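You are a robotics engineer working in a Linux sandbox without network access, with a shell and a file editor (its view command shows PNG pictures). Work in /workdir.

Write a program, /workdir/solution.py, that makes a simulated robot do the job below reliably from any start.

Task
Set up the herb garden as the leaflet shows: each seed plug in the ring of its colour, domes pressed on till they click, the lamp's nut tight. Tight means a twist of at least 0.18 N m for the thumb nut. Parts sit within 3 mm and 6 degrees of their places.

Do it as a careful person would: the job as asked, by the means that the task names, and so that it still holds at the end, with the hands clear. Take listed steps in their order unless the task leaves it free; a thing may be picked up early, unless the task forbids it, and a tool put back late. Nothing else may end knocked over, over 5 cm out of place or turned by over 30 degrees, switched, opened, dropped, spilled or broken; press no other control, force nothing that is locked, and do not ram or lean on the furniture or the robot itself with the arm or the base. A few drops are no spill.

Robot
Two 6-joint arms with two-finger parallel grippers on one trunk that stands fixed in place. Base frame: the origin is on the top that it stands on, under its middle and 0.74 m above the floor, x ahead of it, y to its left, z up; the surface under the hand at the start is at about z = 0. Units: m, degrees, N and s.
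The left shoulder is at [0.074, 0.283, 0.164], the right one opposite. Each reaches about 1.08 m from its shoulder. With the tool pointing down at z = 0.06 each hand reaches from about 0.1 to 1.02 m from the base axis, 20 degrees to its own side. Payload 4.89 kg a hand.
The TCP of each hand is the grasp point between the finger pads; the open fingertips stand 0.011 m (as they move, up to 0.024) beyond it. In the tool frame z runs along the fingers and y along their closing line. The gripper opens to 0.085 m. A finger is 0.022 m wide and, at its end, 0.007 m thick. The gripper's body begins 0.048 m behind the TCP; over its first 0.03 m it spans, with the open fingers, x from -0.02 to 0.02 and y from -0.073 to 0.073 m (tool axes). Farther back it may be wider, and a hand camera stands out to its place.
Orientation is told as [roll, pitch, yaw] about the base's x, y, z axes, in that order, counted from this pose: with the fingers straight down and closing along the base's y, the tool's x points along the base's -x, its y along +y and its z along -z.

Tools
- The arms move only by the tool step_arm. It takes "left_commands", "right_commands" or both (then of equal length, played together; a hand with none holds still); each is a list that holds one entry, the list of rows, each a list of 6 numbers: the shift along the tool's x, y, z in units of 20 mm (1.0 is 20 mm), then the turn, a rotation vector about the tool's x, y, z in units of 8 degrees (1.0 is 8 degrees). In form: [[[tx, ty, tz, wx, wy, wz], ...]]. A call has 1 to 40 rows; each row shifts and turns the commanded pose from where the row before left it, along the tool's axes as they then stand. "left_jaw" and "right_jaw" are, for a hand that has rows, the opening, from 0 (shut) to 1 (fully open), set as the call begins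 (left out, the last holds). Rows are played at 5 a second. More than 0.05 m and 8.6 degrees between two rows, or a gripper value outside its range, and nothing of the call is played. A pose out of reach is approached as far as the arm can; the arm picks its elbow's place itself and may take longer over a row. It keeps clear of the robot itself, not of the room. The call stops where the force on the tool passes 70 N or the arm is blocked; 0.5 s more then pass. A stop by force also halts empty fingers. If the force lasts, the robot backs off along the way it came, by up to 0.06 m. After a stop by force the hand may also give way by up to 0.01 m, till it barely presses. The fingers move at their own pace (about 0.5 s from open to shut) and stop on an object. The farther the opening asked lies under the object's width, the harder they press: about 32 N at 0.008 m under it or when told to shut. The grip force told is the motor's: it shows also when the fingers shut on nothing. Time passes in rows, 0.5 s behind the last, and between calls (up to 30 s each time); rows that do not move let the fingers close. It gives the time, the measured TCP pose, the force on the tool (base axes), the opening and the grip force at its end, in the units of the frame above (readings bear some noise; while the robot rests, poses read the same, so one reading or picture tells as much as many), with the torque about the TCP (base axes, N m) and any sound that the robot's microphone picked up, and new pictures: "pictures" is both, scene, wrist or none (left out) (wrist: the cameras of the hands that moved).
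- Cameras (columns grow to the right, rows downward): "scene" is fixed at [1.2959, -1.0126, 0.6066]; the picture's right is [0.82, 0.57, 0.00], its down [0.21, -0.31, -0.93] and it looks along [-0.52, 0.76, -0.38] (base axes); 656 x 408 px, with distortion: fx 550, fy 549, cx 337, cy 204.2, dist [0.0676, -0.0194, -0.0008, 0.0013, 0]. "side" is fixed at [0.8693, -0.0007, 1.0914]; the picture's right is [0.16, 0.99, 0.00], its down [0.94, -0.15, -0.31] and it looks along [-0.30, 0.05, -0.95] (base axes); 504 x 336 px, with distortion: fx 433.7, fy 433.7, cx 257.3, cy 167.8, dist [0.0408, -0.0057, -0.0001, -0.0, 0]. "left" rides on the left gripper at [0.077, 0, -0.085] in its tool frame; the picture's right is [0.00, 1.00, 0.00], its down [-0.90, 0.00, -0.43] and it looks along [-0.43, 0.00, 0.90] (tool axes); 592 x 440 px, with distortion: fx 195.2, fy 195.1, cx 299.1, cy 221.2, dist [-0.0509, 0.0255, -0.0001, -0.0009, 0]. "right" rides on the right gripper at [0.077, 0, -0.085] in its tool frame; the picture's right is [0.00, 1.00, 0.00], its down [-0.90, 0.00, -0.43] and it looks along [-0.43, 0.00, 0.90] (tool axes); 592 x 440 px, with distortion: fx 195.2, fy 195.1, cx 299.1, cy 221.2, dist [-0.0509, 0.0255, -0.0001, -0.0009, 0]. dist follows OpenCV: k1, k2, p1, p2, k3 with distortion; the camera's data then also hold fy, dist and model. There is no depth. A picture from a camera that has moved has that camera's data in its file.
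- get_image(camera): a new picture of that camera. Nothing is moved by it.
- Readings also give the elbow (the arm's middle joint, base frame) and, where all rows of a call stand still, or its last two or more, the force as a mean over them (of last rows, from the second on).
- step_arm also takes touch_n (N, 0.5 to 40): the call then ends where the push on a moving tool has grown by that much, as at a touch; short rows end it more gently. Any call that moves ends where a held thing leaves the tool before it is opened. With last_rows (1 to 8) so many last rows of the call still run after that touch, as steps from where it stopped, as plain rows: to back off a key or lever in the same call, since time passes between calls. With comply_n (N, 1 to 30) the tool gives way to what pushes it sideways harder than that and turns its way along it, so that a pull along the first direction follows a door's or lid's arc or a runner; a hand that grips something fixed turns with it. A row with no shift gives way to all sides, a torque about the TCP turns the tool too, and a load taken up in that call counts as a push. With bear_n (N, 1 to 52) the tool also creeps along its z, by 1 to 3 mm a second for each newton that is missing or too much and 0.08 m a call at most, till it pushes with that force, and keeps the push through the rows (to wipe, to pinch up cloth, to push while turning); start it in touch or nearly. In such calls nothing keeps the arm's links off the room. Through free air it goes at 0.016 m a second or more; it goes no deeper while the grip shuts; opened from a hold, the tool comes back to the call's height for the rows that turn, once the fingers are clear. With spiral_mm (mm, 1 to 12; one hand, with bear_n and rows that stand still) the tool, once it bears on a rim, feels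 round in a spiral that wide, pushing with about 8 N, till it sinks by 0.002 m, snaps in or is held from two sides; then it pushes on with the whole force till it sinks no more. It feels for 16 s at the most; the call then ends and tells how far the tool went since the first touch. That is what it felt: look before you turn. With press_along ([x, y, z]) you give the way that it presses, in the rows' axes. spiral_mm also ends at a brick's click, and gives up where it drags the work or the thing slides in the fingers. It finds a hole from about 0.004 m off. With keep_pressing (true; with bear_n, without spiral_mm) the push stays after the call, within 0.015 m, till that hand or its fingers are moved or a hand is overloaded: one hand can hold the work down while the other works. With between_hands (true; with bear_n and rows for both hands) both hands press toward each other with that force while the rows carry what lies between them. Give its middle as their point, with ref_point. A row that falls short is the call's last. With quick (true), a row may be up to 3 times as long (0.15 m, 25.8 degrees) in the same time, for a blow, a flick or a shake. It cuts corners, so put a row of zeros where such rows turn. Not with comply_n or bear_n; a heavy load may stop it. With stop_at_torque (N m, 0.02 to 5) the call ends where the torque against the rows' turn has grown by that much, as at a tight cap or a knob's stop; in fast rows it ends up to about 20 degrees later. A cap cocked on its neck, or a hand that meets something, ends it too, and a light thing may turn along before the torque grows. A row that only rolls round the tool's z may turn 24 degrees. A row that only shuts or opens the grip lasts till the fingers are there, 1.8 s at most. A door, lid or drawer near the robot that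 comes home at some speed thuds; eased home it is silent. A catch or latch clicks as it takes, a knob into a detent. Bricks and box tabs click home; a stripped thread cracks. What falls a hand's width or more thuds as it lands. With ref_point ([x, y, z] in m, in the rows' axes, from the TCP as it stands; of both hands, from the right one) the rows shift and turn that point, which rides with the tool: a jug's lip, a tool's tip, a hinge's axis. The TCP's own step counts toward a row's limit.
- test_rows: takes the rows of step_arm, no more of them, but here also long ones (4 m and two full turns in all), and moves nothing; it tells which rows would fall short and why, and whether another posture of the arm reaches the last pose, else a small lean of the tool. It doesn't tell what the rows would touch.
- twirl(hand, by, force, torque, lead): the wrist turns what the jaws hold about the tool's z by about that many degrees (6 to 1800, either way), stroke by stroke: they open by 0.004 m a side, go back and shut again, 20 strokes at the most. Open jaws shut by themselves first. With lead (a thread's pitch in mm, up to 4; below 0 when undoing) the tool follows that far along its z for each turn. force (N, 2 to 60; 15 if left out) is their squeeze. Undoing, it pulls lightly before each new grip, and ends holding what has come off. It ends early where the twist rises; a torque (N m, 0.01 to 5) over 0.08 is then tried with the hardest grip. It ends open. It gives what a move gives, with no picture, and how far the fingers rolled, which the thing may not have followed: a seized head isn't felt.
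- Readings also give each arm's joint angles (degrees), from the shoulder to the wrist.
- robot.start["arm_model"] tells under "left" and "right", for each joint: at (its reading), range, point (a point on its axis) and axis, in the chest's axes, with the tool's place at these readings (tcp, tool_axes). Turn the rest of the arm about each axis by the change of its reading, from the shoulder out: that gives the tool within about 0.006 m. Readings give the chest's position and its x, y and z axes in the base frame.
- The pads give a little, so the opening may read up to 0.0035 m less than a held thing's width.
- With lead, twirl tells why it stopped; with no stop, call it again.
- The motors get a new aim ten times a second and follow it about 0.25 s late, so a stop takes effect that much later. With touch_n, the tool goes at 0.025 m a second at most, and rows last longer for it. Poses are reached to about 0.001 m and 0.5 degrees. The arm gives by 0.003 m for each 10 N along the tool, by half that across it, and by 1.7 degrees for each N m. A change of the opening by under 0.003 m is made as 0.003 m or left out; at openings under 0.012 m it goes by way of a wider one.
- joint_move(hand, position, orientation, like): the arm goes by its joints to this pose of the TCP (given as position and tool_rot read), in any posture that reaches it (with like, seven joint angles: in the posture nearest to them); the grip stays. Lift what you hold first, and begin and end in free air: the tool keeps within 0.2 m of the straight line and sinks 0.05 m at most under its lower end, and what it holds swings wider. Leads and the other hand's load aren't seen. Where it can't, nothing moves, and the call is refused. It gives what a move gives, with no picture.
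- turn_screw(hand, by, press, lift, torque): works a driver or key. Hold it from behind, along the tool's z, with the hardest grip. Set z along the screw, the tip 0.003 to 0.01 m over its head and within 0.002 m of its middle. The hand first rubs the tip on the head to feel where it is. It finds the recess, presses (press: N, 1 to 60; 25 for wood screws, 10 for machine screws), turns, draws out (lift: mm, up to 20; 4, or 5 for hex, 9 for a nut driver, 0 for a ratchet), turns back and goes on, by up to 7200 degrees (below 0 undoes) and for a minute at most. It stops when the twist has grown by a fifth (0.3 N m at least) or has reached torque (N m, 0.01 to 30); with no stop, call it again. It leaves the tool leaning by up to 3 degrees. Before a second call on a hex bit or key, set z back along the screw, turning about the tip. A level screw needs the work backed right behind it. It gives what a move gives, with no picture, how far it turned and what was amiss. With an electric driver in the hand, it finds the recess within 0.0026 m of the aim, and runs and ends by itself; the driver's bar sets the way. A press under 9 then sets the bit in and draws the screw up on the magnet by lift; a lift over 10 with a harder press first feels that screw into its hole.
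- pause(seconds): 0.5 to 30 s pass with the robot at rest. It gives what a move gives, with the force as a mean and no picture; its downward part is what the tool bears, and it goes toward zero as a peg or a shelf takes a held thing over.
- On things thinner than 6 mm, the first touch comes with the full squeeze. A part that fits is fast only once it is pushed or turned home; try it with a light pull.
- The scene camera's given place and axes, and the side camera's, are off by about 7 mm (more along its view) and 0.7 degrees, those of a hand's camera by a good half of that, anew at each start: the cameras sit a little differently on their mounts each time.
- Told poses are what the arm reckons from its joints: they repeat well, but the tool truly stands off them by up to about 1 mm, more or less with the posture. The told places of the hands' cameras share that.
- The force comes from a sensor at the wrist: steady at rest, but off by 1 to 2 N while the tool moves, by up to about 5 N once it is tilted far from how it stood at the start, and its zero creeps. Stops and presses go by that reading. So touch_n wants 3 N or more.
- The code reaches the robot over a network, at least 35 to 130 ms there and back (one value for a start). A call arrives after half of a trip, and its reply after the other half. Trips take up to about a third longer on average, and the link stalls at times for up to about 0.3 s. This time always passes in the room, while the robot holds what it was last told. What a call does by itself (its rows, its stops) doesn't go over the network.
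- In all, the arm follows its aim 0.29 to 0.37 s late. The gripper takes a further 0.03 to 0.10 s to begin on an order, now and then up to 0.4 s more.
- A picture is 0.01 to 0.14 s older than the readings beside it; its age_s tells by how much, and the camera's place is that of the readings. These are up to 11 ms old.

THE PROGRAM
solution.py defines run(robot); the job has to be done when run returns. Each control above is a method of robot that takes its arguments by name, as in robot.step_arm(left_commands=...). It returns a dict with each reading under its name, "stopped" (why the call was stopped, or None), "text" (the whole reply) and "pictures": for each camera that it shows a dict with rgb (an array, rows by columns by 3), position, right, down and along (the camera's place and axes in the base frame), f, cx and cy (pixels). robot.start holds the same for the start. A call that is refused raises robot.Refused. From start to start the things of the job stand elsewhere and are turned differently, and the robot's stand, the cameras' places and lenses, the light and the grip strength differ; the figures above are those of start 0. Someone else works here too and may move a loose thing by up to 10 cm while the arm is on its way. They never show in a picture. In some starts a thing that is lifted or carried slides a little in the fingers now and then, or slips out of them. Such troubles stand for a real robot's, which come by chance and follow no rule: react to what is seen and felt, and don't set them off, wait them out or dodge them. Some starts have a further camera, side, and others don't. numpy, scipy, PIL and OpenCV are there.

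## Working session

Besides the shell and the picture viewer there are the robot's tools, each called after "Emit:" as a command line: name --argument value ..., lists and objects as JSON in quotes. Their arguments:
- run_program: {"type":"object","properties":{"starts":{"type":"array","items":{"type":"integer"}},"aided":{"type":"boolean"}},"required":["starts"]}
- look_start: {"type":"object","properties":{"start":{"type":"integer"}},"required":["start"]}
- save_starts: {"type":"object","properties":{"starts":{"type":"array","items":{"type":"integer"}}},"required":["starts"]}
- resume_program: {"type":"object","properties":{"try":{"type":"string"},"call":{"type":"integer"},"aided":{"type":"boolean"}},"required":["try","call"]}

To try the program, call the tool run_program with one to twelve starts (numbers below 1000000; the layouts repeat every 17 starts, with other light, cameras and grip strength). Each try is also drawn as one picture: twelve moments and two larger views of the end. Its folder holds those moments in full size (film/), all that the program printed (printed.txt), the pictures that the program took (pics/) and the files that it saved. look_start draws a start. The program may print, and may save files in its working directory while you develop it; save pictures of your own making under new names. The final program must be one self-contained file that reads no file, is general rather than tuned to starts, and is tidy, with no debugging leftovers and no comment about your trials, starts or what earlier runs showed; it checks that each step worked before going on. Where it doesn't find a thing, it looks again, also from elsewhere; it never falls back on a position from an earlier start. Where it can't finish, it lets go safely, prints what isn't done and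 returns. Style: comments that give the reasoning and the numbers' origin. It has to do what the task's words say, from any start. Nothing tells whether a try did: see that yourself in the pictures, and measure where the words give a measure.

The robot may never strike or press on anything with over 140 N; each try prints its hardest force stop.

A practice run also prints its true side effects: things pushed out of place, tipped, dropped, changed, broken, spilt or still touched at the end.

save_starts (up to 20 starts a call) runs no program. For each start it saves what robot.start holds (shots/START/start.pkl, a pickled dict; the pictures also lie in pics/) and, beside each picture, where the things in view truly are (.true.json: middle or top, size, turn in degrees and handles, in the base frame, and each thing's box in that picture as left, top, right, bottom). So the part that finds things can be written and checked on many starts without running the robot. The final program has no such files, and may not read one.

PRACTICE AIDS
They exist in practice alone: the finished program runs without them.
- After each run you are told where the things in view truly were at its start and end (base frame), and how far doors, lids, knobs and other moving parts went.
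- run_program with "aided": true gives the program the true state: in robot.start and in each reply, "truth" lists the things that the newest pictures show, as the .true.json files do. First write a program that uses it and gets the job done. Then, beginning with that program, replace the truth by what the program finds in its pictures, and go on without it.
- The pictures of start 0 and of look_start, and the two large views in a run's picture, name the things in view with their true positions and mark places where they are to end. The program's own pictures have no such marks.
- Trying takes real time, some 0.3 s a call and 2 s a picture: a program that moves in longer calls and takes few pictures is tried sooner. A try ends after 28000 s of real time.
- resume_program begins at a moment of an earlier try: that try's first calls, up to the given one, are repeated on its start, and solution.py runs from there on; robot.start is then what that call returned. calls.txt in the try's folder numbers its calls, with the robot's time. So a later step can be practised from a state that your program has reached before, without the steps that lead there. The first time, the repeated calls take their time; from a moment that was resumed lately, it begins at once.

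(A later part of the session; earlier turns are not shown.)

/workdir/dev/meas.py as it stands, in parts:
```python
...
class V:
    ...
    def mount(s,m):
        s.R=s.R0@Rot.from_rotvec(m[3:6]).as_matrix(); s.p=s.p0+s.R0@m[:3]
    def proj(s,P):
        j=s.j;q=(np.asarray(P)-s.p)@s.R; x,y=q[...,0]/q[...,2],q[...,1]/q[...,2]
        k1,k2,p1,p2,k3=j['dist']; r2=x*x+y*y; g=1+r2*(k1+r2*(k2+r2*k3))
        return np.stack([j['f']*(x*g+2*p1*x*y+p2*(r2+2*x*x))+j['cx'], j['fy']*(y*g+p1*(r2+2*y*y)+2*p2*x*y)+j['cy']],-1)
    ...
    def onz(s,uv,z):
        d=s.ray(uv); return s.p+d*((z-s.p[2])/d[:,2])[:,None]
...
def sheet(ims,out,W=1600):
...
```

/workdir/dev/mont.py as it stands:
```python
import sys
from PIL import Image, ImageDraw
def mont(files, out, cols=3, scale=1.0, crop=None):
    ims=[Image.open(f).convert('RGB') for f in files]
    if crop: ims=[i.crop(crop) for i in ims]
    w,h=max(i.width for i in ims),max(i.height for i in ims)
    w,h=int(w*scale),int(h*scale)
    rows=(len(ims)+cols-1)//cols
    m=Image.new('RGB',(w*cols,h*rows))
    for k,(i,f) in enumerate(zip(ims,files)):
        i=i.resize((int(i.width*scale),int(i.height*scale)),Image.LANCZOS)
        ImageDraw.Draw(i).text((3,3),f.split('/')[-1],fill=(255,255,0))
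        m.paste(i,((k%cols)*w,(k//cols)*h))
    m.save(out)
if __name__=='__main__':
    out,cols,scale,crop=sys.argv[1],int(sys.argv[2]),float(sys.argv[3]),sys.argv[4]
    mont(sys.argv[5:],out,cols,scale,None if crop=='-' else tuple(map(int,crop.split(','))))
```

Emit:
resume_program --try "runs/007_start0" --call 195 --aided true

```text
start 0: the program ran to its end; ended at 540 s after 12 calls; force stops 0; side effects: none; picture: runs/008_start0/film.png
truly, at the start (base frame, m): herb tank middle [0.515, -0.074, 0.038], turned 7.0 degrees; planting deck middle [0.44, -0.315, 0.016], turned 90.0 degrees; net basket middle [0.537, -0.405, 0.035], turned 90.0 degrees; basil seed plug middle [0.636, 0.336, 0.04], turned 89.0 degrees; net basket middle [0.537, -0.315, 0.035], turned 90.0 degrees; chive seed plug middle [0.634, 0.201, 0.04], turned 89.0 degrees; net basket middle [0.537, -0.225, 0.035], turned 90.0 degrees; catnip seed plug middle [0.635, 0.268, 0.04], turned 89.0 degrees; lamp post middle [0.566, 0.303, 0.022], turned 179.0 degrees; grow lamp middle [0.465, 0.305, 0.019], turned 89.0 degrees; clear dome middle [0.613, -0.405, 0.023], turned 90.0 degrees; clear dome middle [0.613, -0.315, 0.023], turned 90.0 degrees; clear dome middle [0.613, -0.225, 0.023], turned 90.0 degrees; thumb nut middle [0.638, 0.401, 0.013], turned 89.0 degrees; herb garden tray middle [0.515, -0.315, 0.008], turned 90.0 degrees; herb garden tray middle [0.544, 0.303, 0.009], turned 89.0 degrees
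truly, at the end (base frame, m): herb tank middle [0.515, -0.074, 0.038], turned 7.0 degrees; planting deck middle [0.517, -0.086, 0.079], turned 7.0 degrees; net basket middle [0.492, -0.368, 0.027], turned 84.0 degrees; basil seed plug middle [0.435, -0.09, 0.04], turned -175.0 degrees; net basket middle [0.516, -0.079, 0.074], turned 8.0 degrees; chive seed plug middle [0.515, -0.079, 0.083], turned -179.0 degrees; net basket middle [0.595, -0.07, 0.074], turned 7.0 degrees; catnip seed plug middle [0.595, -0.07, 0.083], turned -175.0 degrees; lamp post middle [0.509, -0.021, 0.139], turned 7.0 degrees; grow lamp middle [0.513, -0.053, 0.228], turned 6.0 degrees; clear dome middle [0.437, -0.089, 0.107], turned 12.0 degrees; clear dome middle [0.516, -0.079, 0.116], turned 7.0 degrees; clear dome middle [0.595, -0.07, 0.116], turned 7.0 degrees; thumb nut middle [0.509, -0.022, 0.246], turned -12.0 degrees; herb garden tray middle [0.515, -0.315, 0.008], turned 90.0 degrees; herb garden leaflet middle [0.237, -0.106, 0.133], turned 99.0 degrees
  t=369.6 left p [0.5079, -0.0197, 0.2843] rot [0.0, -0.2, -83.3] F [0.4, 0.1, -0.5] M [-0.03, 0.06, 0.01] w 0.0288 g 31.9 
  t=370.9 left p [0.5091, -0.0221, 0.2835] rot [0.1, 0.3, -83.3] F [0.4, 0.3, -0.7] M [-0.06, 0.06, 0.01] w 0.0288 g 32.1 
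  t=374.6 left p [0.5092, -0.0222, 0.2723] rot [0.1, 0.3, -83.3] F [0.2, -0.2, 0.7] M [0.03, 0.01, 0.02] w 0.0288 g 32.0 stopped in row 14 (left hand): the force on the tool changed by as much as was asked; the 
      truth lamp post [0.509, -0.021, 0.139] 7.0 1 [0.025, 0.252]
      truth thumb nut [0.509, -0.022, 0.252] 5.0 1 [0.244, 0.26]
  t=376.3 left p [0.5093, -0.0223, 0.2722] rot [0.2, 0.3, -83.3] F [0.0, -0.2, 4.5] M [0.07, 0.05, 0.02] w 0.0288 g 32.2 
      truth lamp post [0.509, -0.021, 0.139] 7.0 1 [0.025, 0.252]
      truth thumb nut [0.509, -0.022, 0.252] 5.0 1 [0.244, 0.26]
  t=405.6 left p [0.5098, -0.0219, 0.2713] rot [-0.6, -0.4, -82.8] F [0.5, 0.0, -0.9] M [0.0, 0.07, 0.02] w 0.0439 g 0.0 
['fingers rolled: 360.0', 'strokes: 4']
      truth herb tank [0.515, -0.074, 0.038] 7.0 0 [0.0, 0.075]
      truth lamp post [0.509, -0.021, 0.139] 7.0 1 [0.025, 0.252]
      truth grow lamp [0.513, -0.053, 0.226] 7.0 4 [0.209, 0.243]
      truth thumb nut [0.509, -0.022, 0.251] 7.0 1 [0.243, 0.259]
  t=471.0 left p [0.51, -0.0183, 0.2696] rot [-0.4, -0.7, 177.3] F [0.1, 0.4, 0.0] M [-0.08, 0.02, 0.03] w 0.0439 g 0.1 
['fingers rolled: 1000.0', 'strokes: 7']
      truth herb tank [0.515, -0.074, 0.038] 7.0 0 [0.0, 0.075]
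      truth lamp post [0.509, -0.021, 0.139] 7.0 1 [0.025, 0.252]
      truth grow lamp [0.513, -0.053, 0.226] 7.0 4 [0.209, 0.244]
      truth thumb nut [0.509, -0.022, 0.248] 92.0 1 [0.24, 0.256]
  t=539.7 left p [0.5091, -0.0201, 0.2687] rot [-0.4, 1.1, -56.3] F [0.7, 0.2, -0.4] M [-0.04, 0.09, 0.02] w 0.0432 g 0.1 the twist at the wrist rose to the torque asked for
['fingers rolled: 817.0', 'strokes: 7', 'stopped: the twist at the wrist rose to the torque asked for']
      truth herb tank [0.515, -0.074, 0.038] 7.0 0 [0.0, 0.075]
      truth lamp post [0.509, -0.021, 0.139] 7.0 1 [0.025, 0.252]
      truth grow lamp [0.513, -0.053, 0.228] 6.0 1 [0.213, 0.242]
      truth thumb nut [0.509, -0.022, 0.246] -12.0 1 [0.238, 0.254]
```

```bash
cd /workdir; cat runs/008_start0/printed.txt | head -c 3000
```

```text
  t=369.6 left p [0.5079, -0.0197, 0.2843] rot [0.0, -0.2, -83.3] F [0.4, 0.1, -0.5] M [-0.03, 0.06, 0.01] w 0.0288 g 31.9 
  t=370.9 left p [0.5091, -0.0221, 0.2835] rot [0.1, 0.3, -83.3] F [0.4, 0.3, -0.7] M [-0.06, 0.06, 0.01] w 0.0288 g 32.1 
  t=374.6 left p [0.5092, -0.0222, 0.2723] rot [0.1, 0.3, -83.3] F [0.2, -0.2, 0.7] M [0.03, 0.01, 0.02] w 0.0288 g 32.0 stopped in row 14 (left hand): the force on the tool changed by as much as was asked; the 
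      truth lamp post [0.509, -0.021, 0.139] 7.0 1 [0.025, 0.252]
      truth thumb nut [0.509, -0.022, 0.252] 5.0 1 [0.244, 0.26]
  t=376.3 left p [0.5093, -0.0223, 0.2722] rot [0.2, 0.3, -83.3] F [0.0, -0.2, 4.5] M [0.07, 0.05, 0.02] w 0.0288 g 32.2 
      truth lamp post [0.509, -0.021, 0.139] 7.0 1 [0.025, 0.252]
      truth thumb nut [0.509, -0.022, 0.252] 5.0 1 [0.244, 0.26]
  t=405.6 left p [0.5098, -0.0219, 0.2713] rot [-0.6, -0.4, -82.8] F [0.5, 0.0, -0.9] M [0.0, 0.07, 0.02] w 0.0439 g 0.0 
['fingers rolled: 360.0', 'strokes: 4']
      truth herb tank [0.515, -0.074, 0.038] 7.0 0 [0.0, 0.075]
      truth lamp post [0.509, -0.021, 0.139] 7.0 1 [0.025, 0.252]
      truth grow lamp [0.513, -0.053, 0.226] 7.0 4 [0.209, 0.243]
      truth thumb nut [0.509, -0.022, 0.251] 7.0 1 [0.243, 0.259]
  t=471.0 left p [0.51, -0.0183, 0.2696] rot [-0.4, -0.7, 177.3] F [0.1, 0.4, 0.0] M [-0.08, 0.02, 0.03] w 0.0439 g 0.1 
['fingers rolled: 1000.0', 'strokes: 7']
      truth herb tank [0.515, -0.074, 0.038] 7.0 0 [0.0, 0.075]
      truth lamp post [0.509, -0.021, 0.139] 7.0 1 [0.025, 0.252]
      truth grow lamp [0.513, -0.053, 0.226] 7.0 4 [0.209, 0.244]
      truth thumb nut [0.509, -0.022, 0.248] 92.0 1 [0.24, 0.256]
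  t=539.7 left p [0.5091, -0.0201, 0.2687] rot [-0.4, 1.1, -56.3] F [0.7, 0.2, -0.4] M [-0.04, 0.09, 0.02] w 0.0432 g 0.1 the twist at the wrist rose to the torque asked for
['fingers rolled: 817.0', 'strokes: 7', 'stopped: the twist at the wrist rose to the torque asked for']
      truth herb tank [0.515, -0.074, 0.038] 7.0 0 [0.0, 0.075]
      truth lamp post [0.509, -0.021, 0.139] 7.0 1 [0.025, 0.252]
      truth grow lamp [0.513, -0.053, 0.228] 6.0 1 [0.213, 0.242]
      truth thumb nut [0.509, -0.022, 0.246] -12.0 1 [0.238, 0.254]
```

```bash
cd /workdir; python3 dev/mont.py tmp/a.png 4 0.8 40,30,560,290 $(for s in 1 2 3 5 8 9 12 14; do echo shots/$s/pics/000_right.png shots/$s/pics/000_left.png; done); python3 -c "
from PIL import Image
a=Image.open('shots/9/pics/000_scene.png').crop((400,0,620,170)).resize((880,680),Image.LANCZOS)
b=Image.open('shots/12/pics/000_scene.png').crop((110,0,270,130)).resize((837,680),Image.LANCZOS)
m=Image.new('RGB',(1720,680)); m.paste(a,(0,0)); m.paste(b,(883,0)); m.save('tmp/b.png')"
```

```text
(no output)
```

View /workdir/tmp/a.png

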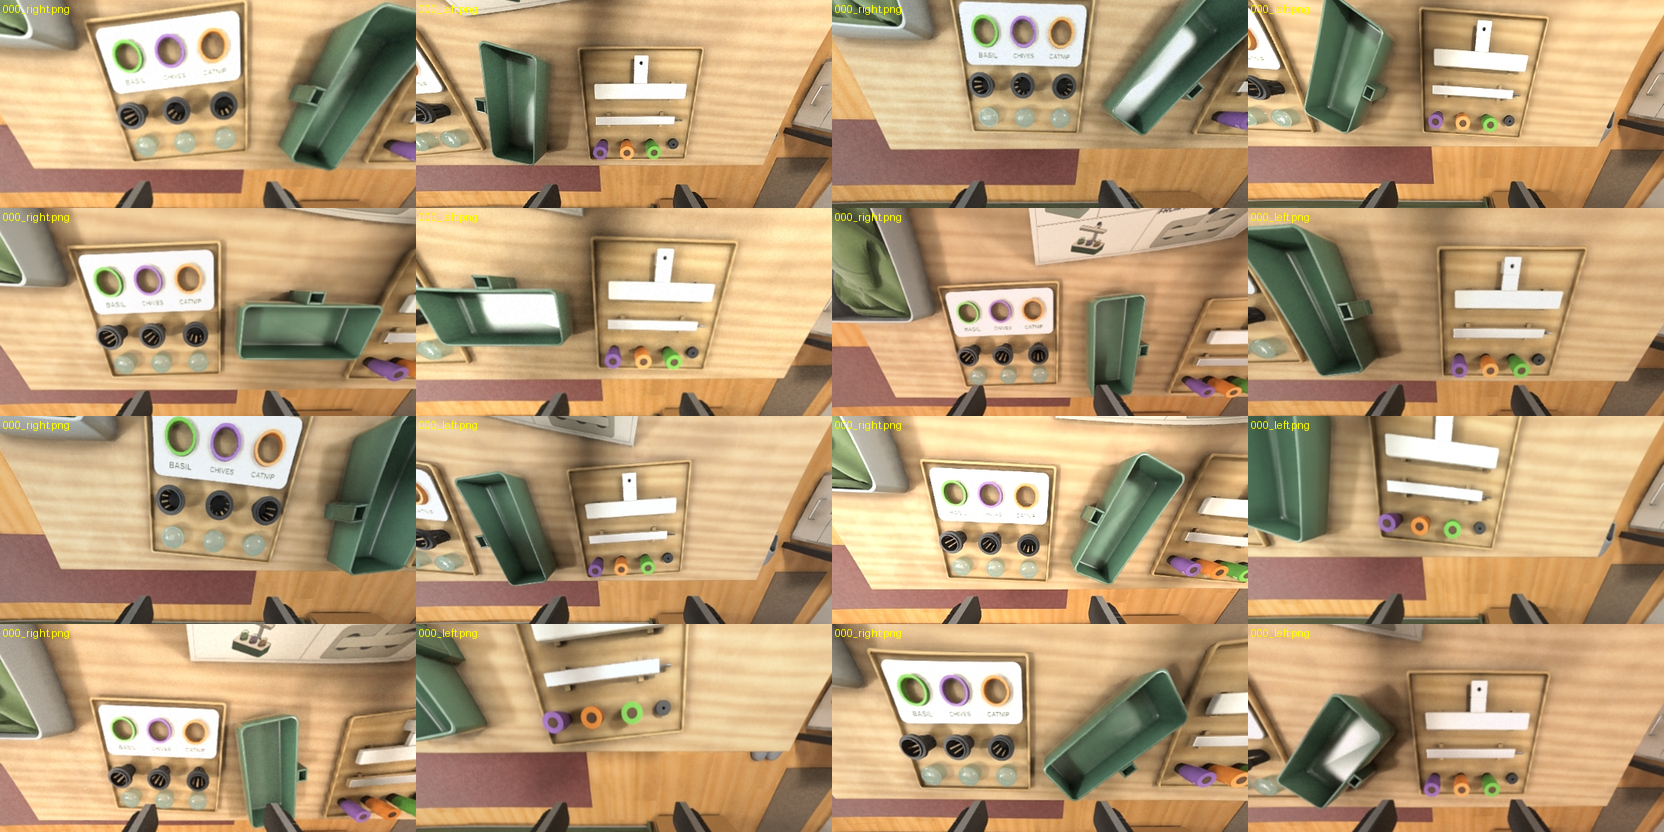

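View /workdir/tmp/b.png

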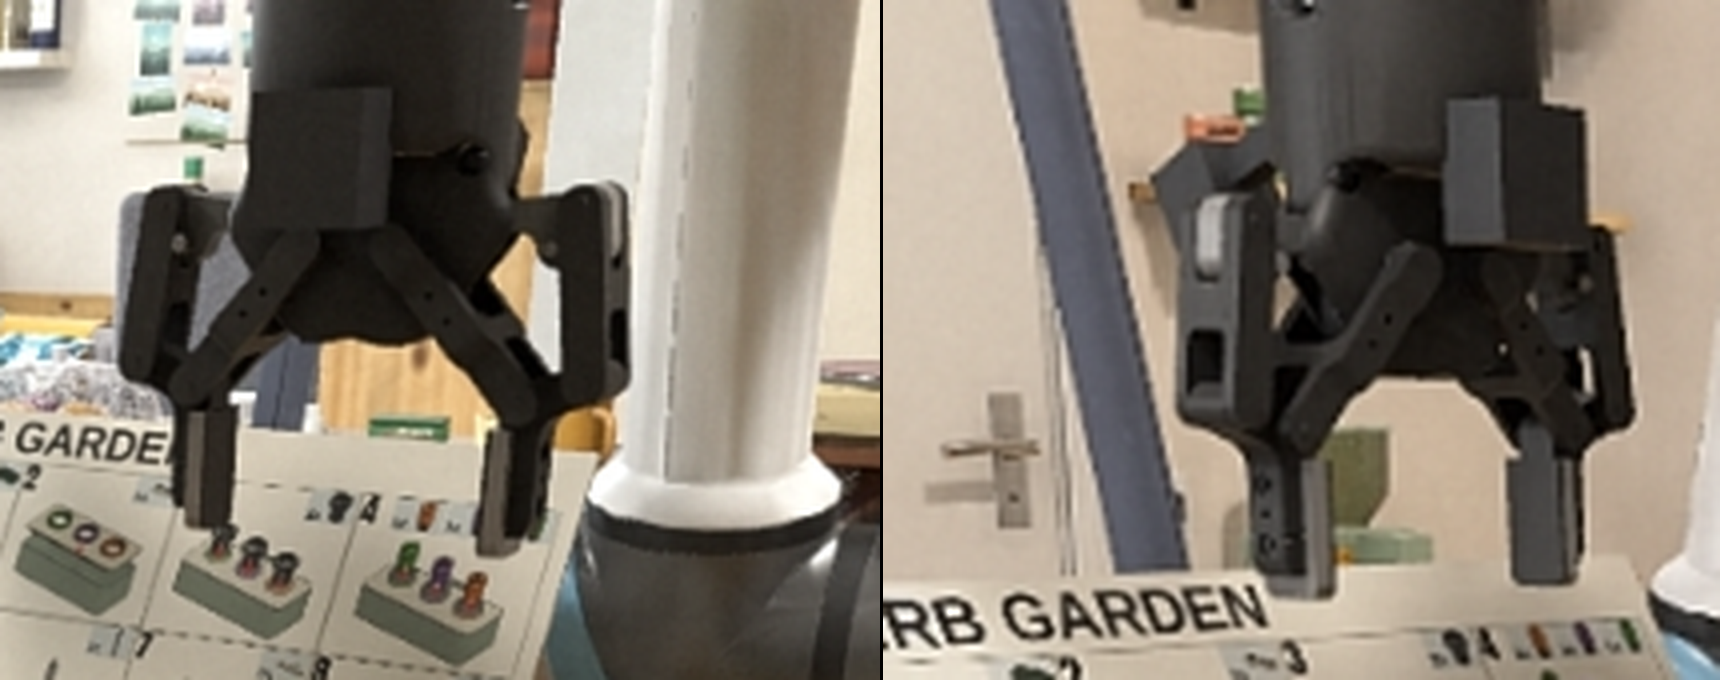

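```bash
cd /workdir/dev; cat > c1.py <<'EOF'
from meas import *
import glob
def med(v,P,r=1):
    u=np.round(v.proj(np.array(P))).astype(int)
    if not(5<u[0]<587 and 5<u[1]<245): return None
    return np.median(v.rgb[u[1]-r:u[1]+r+1,u[0]-r:u[0]+r+1].reshape(-1,3),0)
def f(c): return '      -        ' if c is None else '%5.2f %5.2f %3d'%(np.log((c[1]+4)/(c[0]+4)),np.log((c[2]+4)/(c[1]+4)),c.max())
for s in range(17):
    T={}
    for t in json.load(open(f'../shots/{s}/pics/000_scene.true.json'))['things']: T.setdefault(t['name'],[]).append(t)
    v=V(f'../shots/{s}/pics/000_right'); w=V(f'../shots/{s}/pics/000_left')
    def loc(t,x,y,z): a=np.radians(t['yaw']); return [t['centre'][0]+x*np.cos(a)-y*np.sin(a),t['centre'][1]+x*np.sin(a)+y*np.cos(a),z]
    d=T['planting deck'][0]
    print(s,'R wood',f(np.median(v.rgb[60:200,100:500].reshape(-1,3),0)),'deck',f(med(v,loc(d,.04,.038,.016))),'dome',f(med(v,loc(T['clear dome'][1],0,0,.035),3)),'bask',f(med(v,loc(T['net basket'][1],0,0,.06),6)),'tank',f(med(v,loc(T['herb tank'][0],0,0,.05),6)),
     '| L wood',f(np.median(w.rgb[60:200,100:500].reshape(-1,3),0)),'lamp',f(med(w,loc(T['grow lamp'][0],.03,-.03,.033))))
EOF
python3 c1.py
cat > c2.py <<'EOF'
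from meas import *
out=[]
for s in range(17):
    v=V(f'../shots/{s}/pics/000_side'); v2=V(f'../shots/{s}/pics/000_scene')
    def model(p):
        x,y,a=p; R=Rot.from_euler('z',a,degrees=True).as_matrix()
        P=np.array([[-.21,-.0965,0.002],[.21,-.0965,.002],[.21,.040,.265],[-.21,.040,.265]])
        return P@R.T+[x,y,0]
    def score(p):
        C=model(p); sc=0
        for w in (v,v2):
            for i in range(4):
                a,b=C[i],C[(i+1)%4]; P=a+np.linspace(.05,.95,25)[:,None]*(b-a); c=C.mean(0); e=(b-a)/np.linalg.norm(b-a); n=(c-a)-e*((c-a)@e); n/=np.linalg.norm(n)
                ui=w.proj(P+n*.005); uo=w.proj(P-n*.005)
                g=lambda u: map_coordinates(w.wh,[u[:,1],u[:,0]],order=1,cval=np.nan)
                sc+=np.nansum(g(ui)-g(uo))
        return sc
    for w in(v,v2):
        c=w.rgb.astype(float)+4; w.wh=np.clip((np.log(c[...,2]/c[...,0])+.42)/.15,0,1)*np.clip((c[...,1]-70)/40,0,1)
    best=max(((score((x,y,a)),x,y,a) for x in np.arange(.17,.31,.008) for y in np.arange(-.17,.03,.012) for a in range(75,108,4)))
    best=max(((score((best[1]+x,best[2]+y,best[3]+a)),best[1]+x,best[2]+y,best[3]+a) for x in np.arange(-.006,.007,.002) for y in np.arange(-.009,.01,.003) for a in (-2,-1,0,1,2)))
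    print(s,np.round(best,3)); out.append(best[1:])
np.save('../tmp/leaf.npy',out)
EOF
time python3 c2.py
```

```text
0 R wood -0.18 -0.28 180 deck -0.03 -0.05 226 dome  0.04 -0.17 165 bask -0.17 -0.18  46 tank  0.20 -0.25 100 | L wood -0.17 -0.27 235 lamp  0.00  0.00 255
1 R wood -0.15 -0.28 208 deck  0.00  0.00 255 dome  0.01 -0.16 193 bask -0.02 -0.10  41 tank  0.20 -0.19 118 | L wood -0.17 -0.31 203 lamp  0.00  0.00 255
2 R wood -0.10 -0.25 190 deck  0.03  0.02 248 dome  0.05 -0.13 179 bask  0.03 -0.03  33 tank  0.13 -0.13 123 | L wood -0.17 -0.31 199 lamp  0.00  0.00 255
3 R wood -0.17 -0.29 197 deck -0.00  0.00 252 dome -0.01 -0.15 180 bask -0.13 -0.21  45 tank  0.20 -0.21 143 | L wood -0.17 -0.30 219 lamp -0.00  0.00 254
4 R wood -0.18 -0.28 236 deck  0.00  0.00 255 dome  0.00 -0.16 213 bask -0.16 -0.23  64 tank  0.17 -0.21 148 | L wood -0.22 -0.33 219 lamp  0.00  0.00 255
5 R wood -0.24 -0.27 199 deck -0.06 -0.02 252 dome -0.02 -0.15 170 bask -0.20 -0.32  41 tank  0.15 -0.23 102 | L wood -0.20 -0.34 182 lamp  0.00 -0.01 241
6 R wood -0.17 -0.27 195 deck  0.00  0.00 255 dome  0.01 -0.15 187 bask -0.14 -0.23  41 tank  0.14 -0.19 131 | L wood -0.23 -0.34 194 lamp  0.00 -0.00 241
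7 R wood -0.14 -0.27 177 deck  0.02  0.01 251 dome  0.03 -0.12 175 bask -0.20 -0.32  41 tank  0.23 -0.20 104 | L wood -0.19 -0.29 200 lamp  0.01  0.01 247
8 R wood -0.12 -0.25 193 deck  0.02  0.01 244 dome  0.04 -0.11 171 bask  0.00  0.00  25 tank  0.36 -0.23  79 | L wood -0.16 -0.26 204 lamp  0.01  0.00 255
9 R wood -0.15 -0.23 208 deck  0.00  0.00 255 dome  0.00 -0.15 209 bask -0.11 -0.12  46 tank  0.15 -0.17 172 | L wood -0.15 -0.29 213 lamp  0.00  0.00 255
10 R wood -0.16 -0.24 191 deck  0.02  0.00 254 dome  0.02 -0.14 175 bask -0.06 -0.10  31 tank  0.24 -0.21 102 | L wood -0.18 -0.30 201 lamp  0.02  0.00 255
11 R wood -0.19 -0.29 202 deck  0.00  0.00 255 dome -0.01 -0.16 191 bask -0.18 -0.15  74 tank  0.12 -0.25  85 | L wood -0.21 -0.33 187 lamp -0.02 -0.02 239
12 R wood -0.20 -0.28 220 deck  0.00 -0.00 254 dome       -         bask -0.20 -0.29  50 tank  0.18 -0.24 116 | L wood -0.18 -0.29 215 lamp  0.00  0.00 255
13 R wood -0.12 -0.25 166 deck  0.00 -0.02 245 dome  0.01 -0.14 179 bask -0.23 -0.21  50 tank  0.15 -0.19 102 | L wood -0.19 -0.34 165 lamp -0.02 -0.00 238
14 R wood -0.16 -0.28 176 deck  0.00  0.00 255 dome  0.06 -0.13 181 bask -0.15 -0.10  33 tank  0.24 -0.23  94 | L wood -0.21 -0.30 201 lamp -0.03  0.00 251
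15 R wood -0.13 -0.27 201 deck  0.00  0.00 255 dome -0.02 -0.17 194 bask -0.10 -0.08  38 tank  0.10 -0.17 158 | L wood -0.17 -0.31 167 lamp  0.02 -0.00 218
16 R wood -0.07 -0.25 175 deck  0.03  0.00 255 dome  0.06 -0.13 198 bask -0.03 -0.03  36 tank  0.28 -0.21  98 | L wood -0.19 -0.32 177 lamp -0.02  0.00 239
0 [55.494  0.218 -0.11  93.   ]
1 [7.1198e+01 2.2000e-01 1.6000e-02 9.6000e+01]
2 [8.1714e+01 2.0000e-01 2.8000e-02 9.2000e+01]
3 [56.555  0.174 -0.131 86.   ]
4 [ 6.0618e+01  2.2800e-01 -2.3000e-02  9.7000e+01]
5 [79.116  0.202 -0.14  98.   ]
6 [ 7.1165e+01  1.9800e-01 -1.4000e-02  8.9000e+01]
7 [ 7.8344e+01  2.0800e-01 -2.9000e-02  8.9000e+01]
8 [6.8774e+01 2.3600e-01 1.0000e-03 8.1000e+01]
9 [4.1196e+01 2.2400e-01 3.1000e-02 8.7000e+01]
10 [ 8.0751e+01  2.0200e-01 -8.9000e-02  9.8000e+01]
11 [ 6.9257e+01  2.0600e-01 -6.8000e-02  1.0100e+02]
12 [ 7.7463e+01  1.6800e-01 -6.8000e-02  8.9000e+01]
13 [ 9.3393e+01  1.6600e-01 -2.3000e-02  9.0000e+01]
14 [ 9.4573e+01  1.9200e-01 -8.0000e-03  8.3000e+01]
15 [89.058  0.214 -0.113 97.   ]
16 [ 9.2929e+01  2.2200e-01 -3.8000e-02  9.9000e+01]
real	0m33.358s
user	0m33.519s
sys	0m0.052s
```

```bash
cd /workdir/dev; cat > m4.py <<'EOF'
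from meas import *
import pickle
P='../runs/002_start0/pics/'
m=np.array([3.32,2.08,-7.73,-.09,-.6,-.24])*[1e-3,1e-3,1e-3,np.pi/180,np.pi/180,np.pi/180]
ml=np.array([4.37,2.12,-3.5,.05,-.01,-.24])*[1e-3,1e-3,1e-3,np.pi/180,np.pi/180,np.pi/180]
R=Rot.from_euler('z',99,degrees=True).as_matrix()
def loc(p): return ((p-[.237,-.106,0])@R*1000).round(1)
v=V(P+'002_right'); v.mount(m); print('bl',loc(v.onz([[60+405/1.6,186/1.6]],0.002)))
v=V(P+'004_right'); v.mount(m); print('bl',loc(v.onz([[60+(1182-768)/1.6,107/1.6]],0.002)))
v=V('../shots/0/pics/000_side'); print('tl',loc(v.onz([[50+112/7,115/7]],.265)))
v=V('../shots/0/pics/000_scene'); print('tl',loc(v.onz([[100+33/6,100+217/6]],.265)),'br',loc(v.onz([[100+1030/6,100+578/6]],.002)),'foot',loc(v.onz([[100+62/6,100+827/6]],.002)))
ims=[]
for f,mm,box in [('../runs/003_start0/pics/020_right',m,None),('../runs/003_start0/pics/127_right',m,None),('../runs/003_start0/pics/137_right',m,None),('../runs/003_start0/pics/057_right',m,None),('../runs/003_start0/pics/099_left',ml,None),('../runs/003_start0/pics/105_left',ml,None),('../runs/003_start0/pics/161_right',m,None),('../runs/003_start0/pics/171_right',m,None)]:
    ims.append(cv2.resize(V(f).rgb[130:330,170:430],None,fx=2,fy=2,interpolation=cv2.INTER_CUBIC))
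sheet(ims,'../tmp/a.png',1600)
EOF
python3 m4.py
```

```text
bl [[-207.7  -73.1    2. ]]
bl [[-207.7  -73.7    2. ]]
tl [[-204.7   80.   265. ]]
tl [[-159.   120.9  265. ]] br [[248.4 -62.7   2. ]] foot [[-170.3  149.7    2. ]]
```

View /workdir/tmp/a.png

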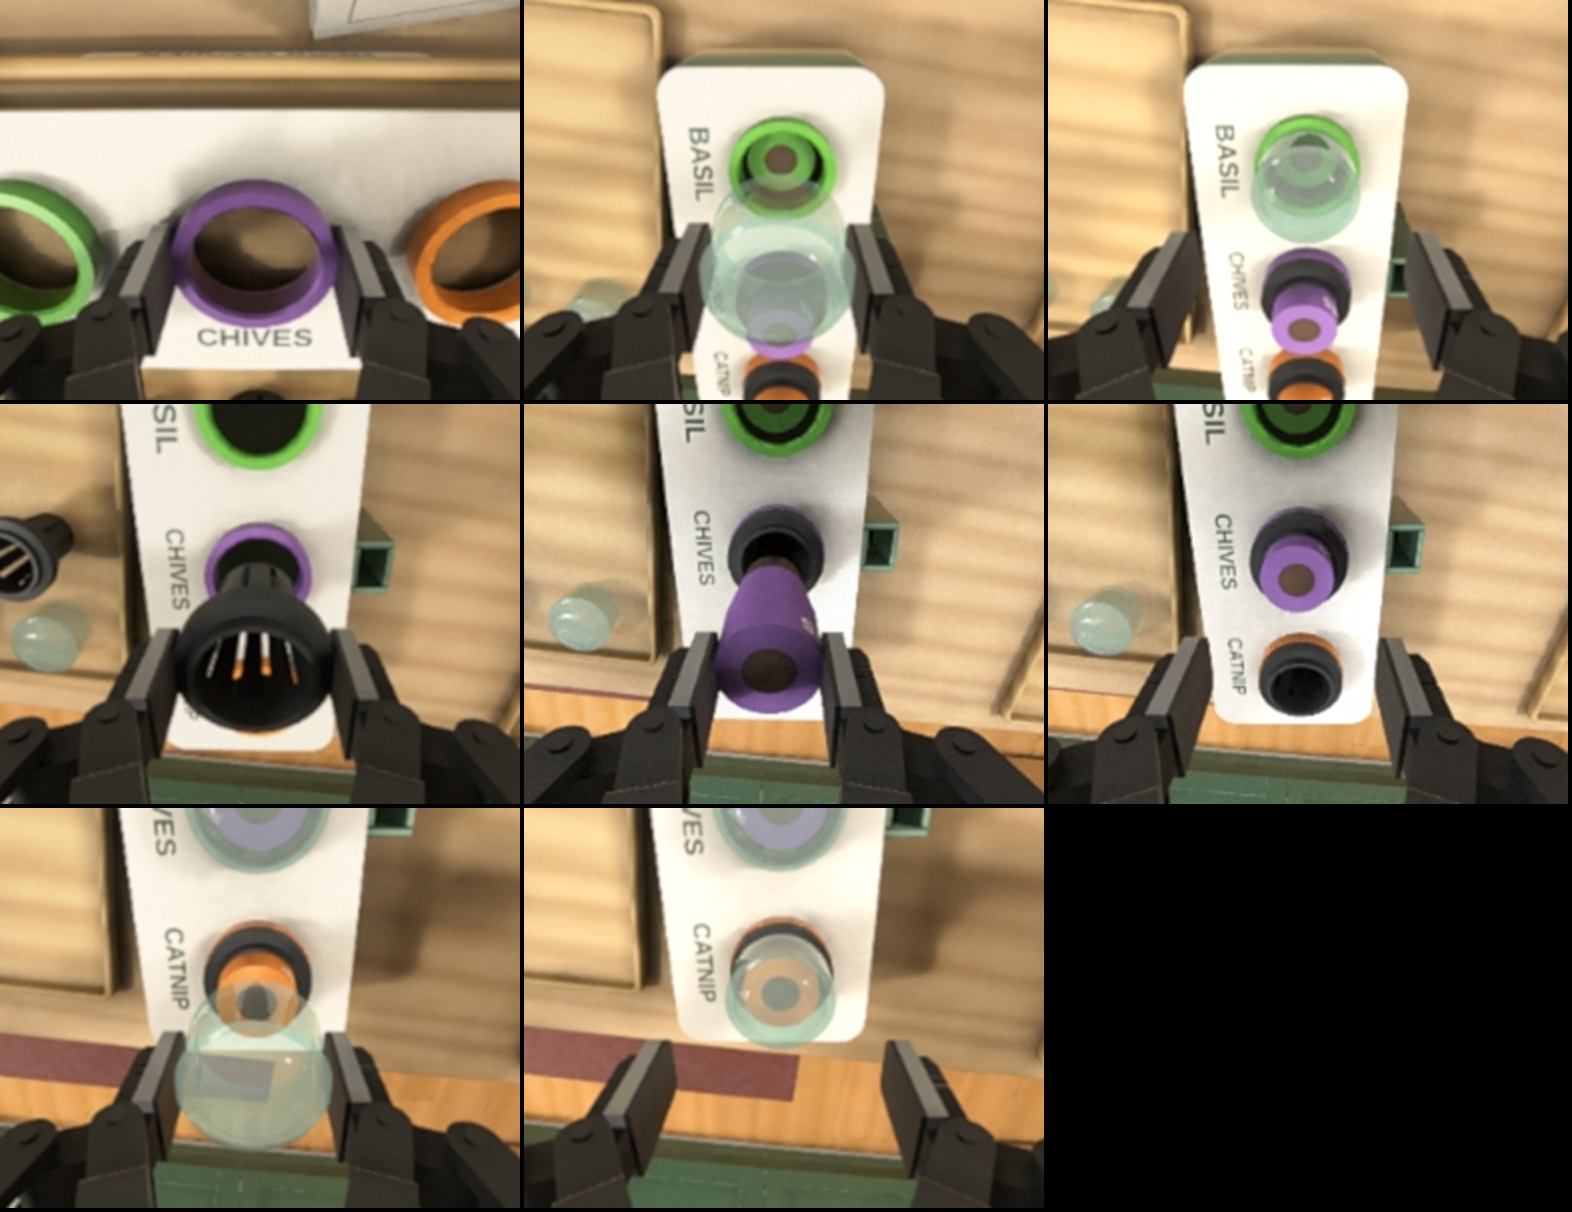

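```bash
cd /workdir && ls && ls dev runs && cat dev/base.py dev/e_common.py
```

```text
dev
pics
runs
shots
solution.py
start0
tmp
dev:
base.py
c1.py
c2.py
e1.py
e2.py
e3.py
e4.py
e5.py
e6.py
e_common.py
m1.py
m2.py
m3.py
m4.py
meas.py
mont.py

runs:
002_start0
003_start0
004_start0
005_start0
006_start0
007_start0
008_start0
import numpy as np, pickle, time
from scipy.spatial.transform import Rotation as Rot
R0 = np.diag([-1.0, 1.0, -1.0])
def ori(yaw=0, pitch=0, roll=0):
    return Rot.from_euler('xyz', [roll, pitch, yaw], degrees=True).as_matrix() @ R0
def rpy(R):
    return Rot.from_matrix(R @ R0).as_euler('xyz', degrees=True)
def show(r, h):
    print('  t=%.1f'%r['t'], h, 'p', r[h+'_position'], 'rot', r[h+'_tool_rot'], 'F', r[h+'_ft_force'], 'M', r[h+'_moment'], 'w', r[h+'_width'], 'g', r[h+'_finger_force'], (r["stopped"] or "")[:90])
class Arm:
    def __init__(s, robot, h):
        s.robot, s.h = robot, h
        s.take(robot.start)
    def take(s, r):
        s.r = r
        s.p = np.array(r[s.h+'_position']); a = r[s.h+'_tool_rot']; s.R = ori(a[2], a[1], a[0])
    def rows(s, p, R, step=0.04, turn=8.0):
        rv = Rot.from_matrix(s.R.T @ R).as_rotvec()
        n = int(max(1, np.ceil(np.linalg.norm(p - s.p)/step), np.ceil(np.degrees(np.linalg.norm(rv))/turn)))
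        out = []
        for i in range(n):
            Ri = s.R @ Rot.from_rotvec(rv*i/n).as_matrix()
            out.append([*(Ri.T @ (p - s.p)/n/0.02), *(np.degrees(rv)/n/8)])
        return [[float(v) for v in r] for r in out]
    def step(s, rows, jaw=None, **kw):
        a = {s.h+'_commands': [rows]}
        if jaw is not None: a[s.h+'_jaw'] = float(np.clip(jaw/0.085, 0, 1))
        r = s.robot.step_arm(**a, **kw)
        s.take(r); show(r, s.h)
        extra = [l for l in r['text'].split('\n') if "joints allow" not in l and not l.startswith(("stopped in", 'left_','right_','chest','t:'))]
        if extra: print('    ', extra)
        return r
    def go(s, p=None, R=None, jaw=None, step=0.04, turn=8.0, still=0, **kw):
        p = s.p if p is None else np.array(p, float); R = s.R if R is None else R
        rows = s.rows(p, R, step, turn) + [[0.0]*6]*still
        while len(rows) > 40:
            s.step(rows[:40], jaw); rows = rows[40:]
        return s.step(rows, jaw, **kw)
    def snap(s):
        return s.robot.get_image(camera=s.h)
def things(r):
    d = {}
    for t in r['truth']: d.setdefault(t['name'], []).append(t)
    return d
def rz(a):
    return Rot.from_euler('z', a, degrees=True).as_matrix()
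TANK = np.array([0.5157, -0.0858, 0]); TA = 6.75
def tk(x, y, z): return TANK + rz(TA) @ np.array([x, y, z])
def tr(r, *names):
    for t in r.get('truth', []):
        if any(n in t['name'] for n in names): print('      truth', t['name'], t['centre'], t['yaw'], t['tilt'], t['foot_top_z'])
```

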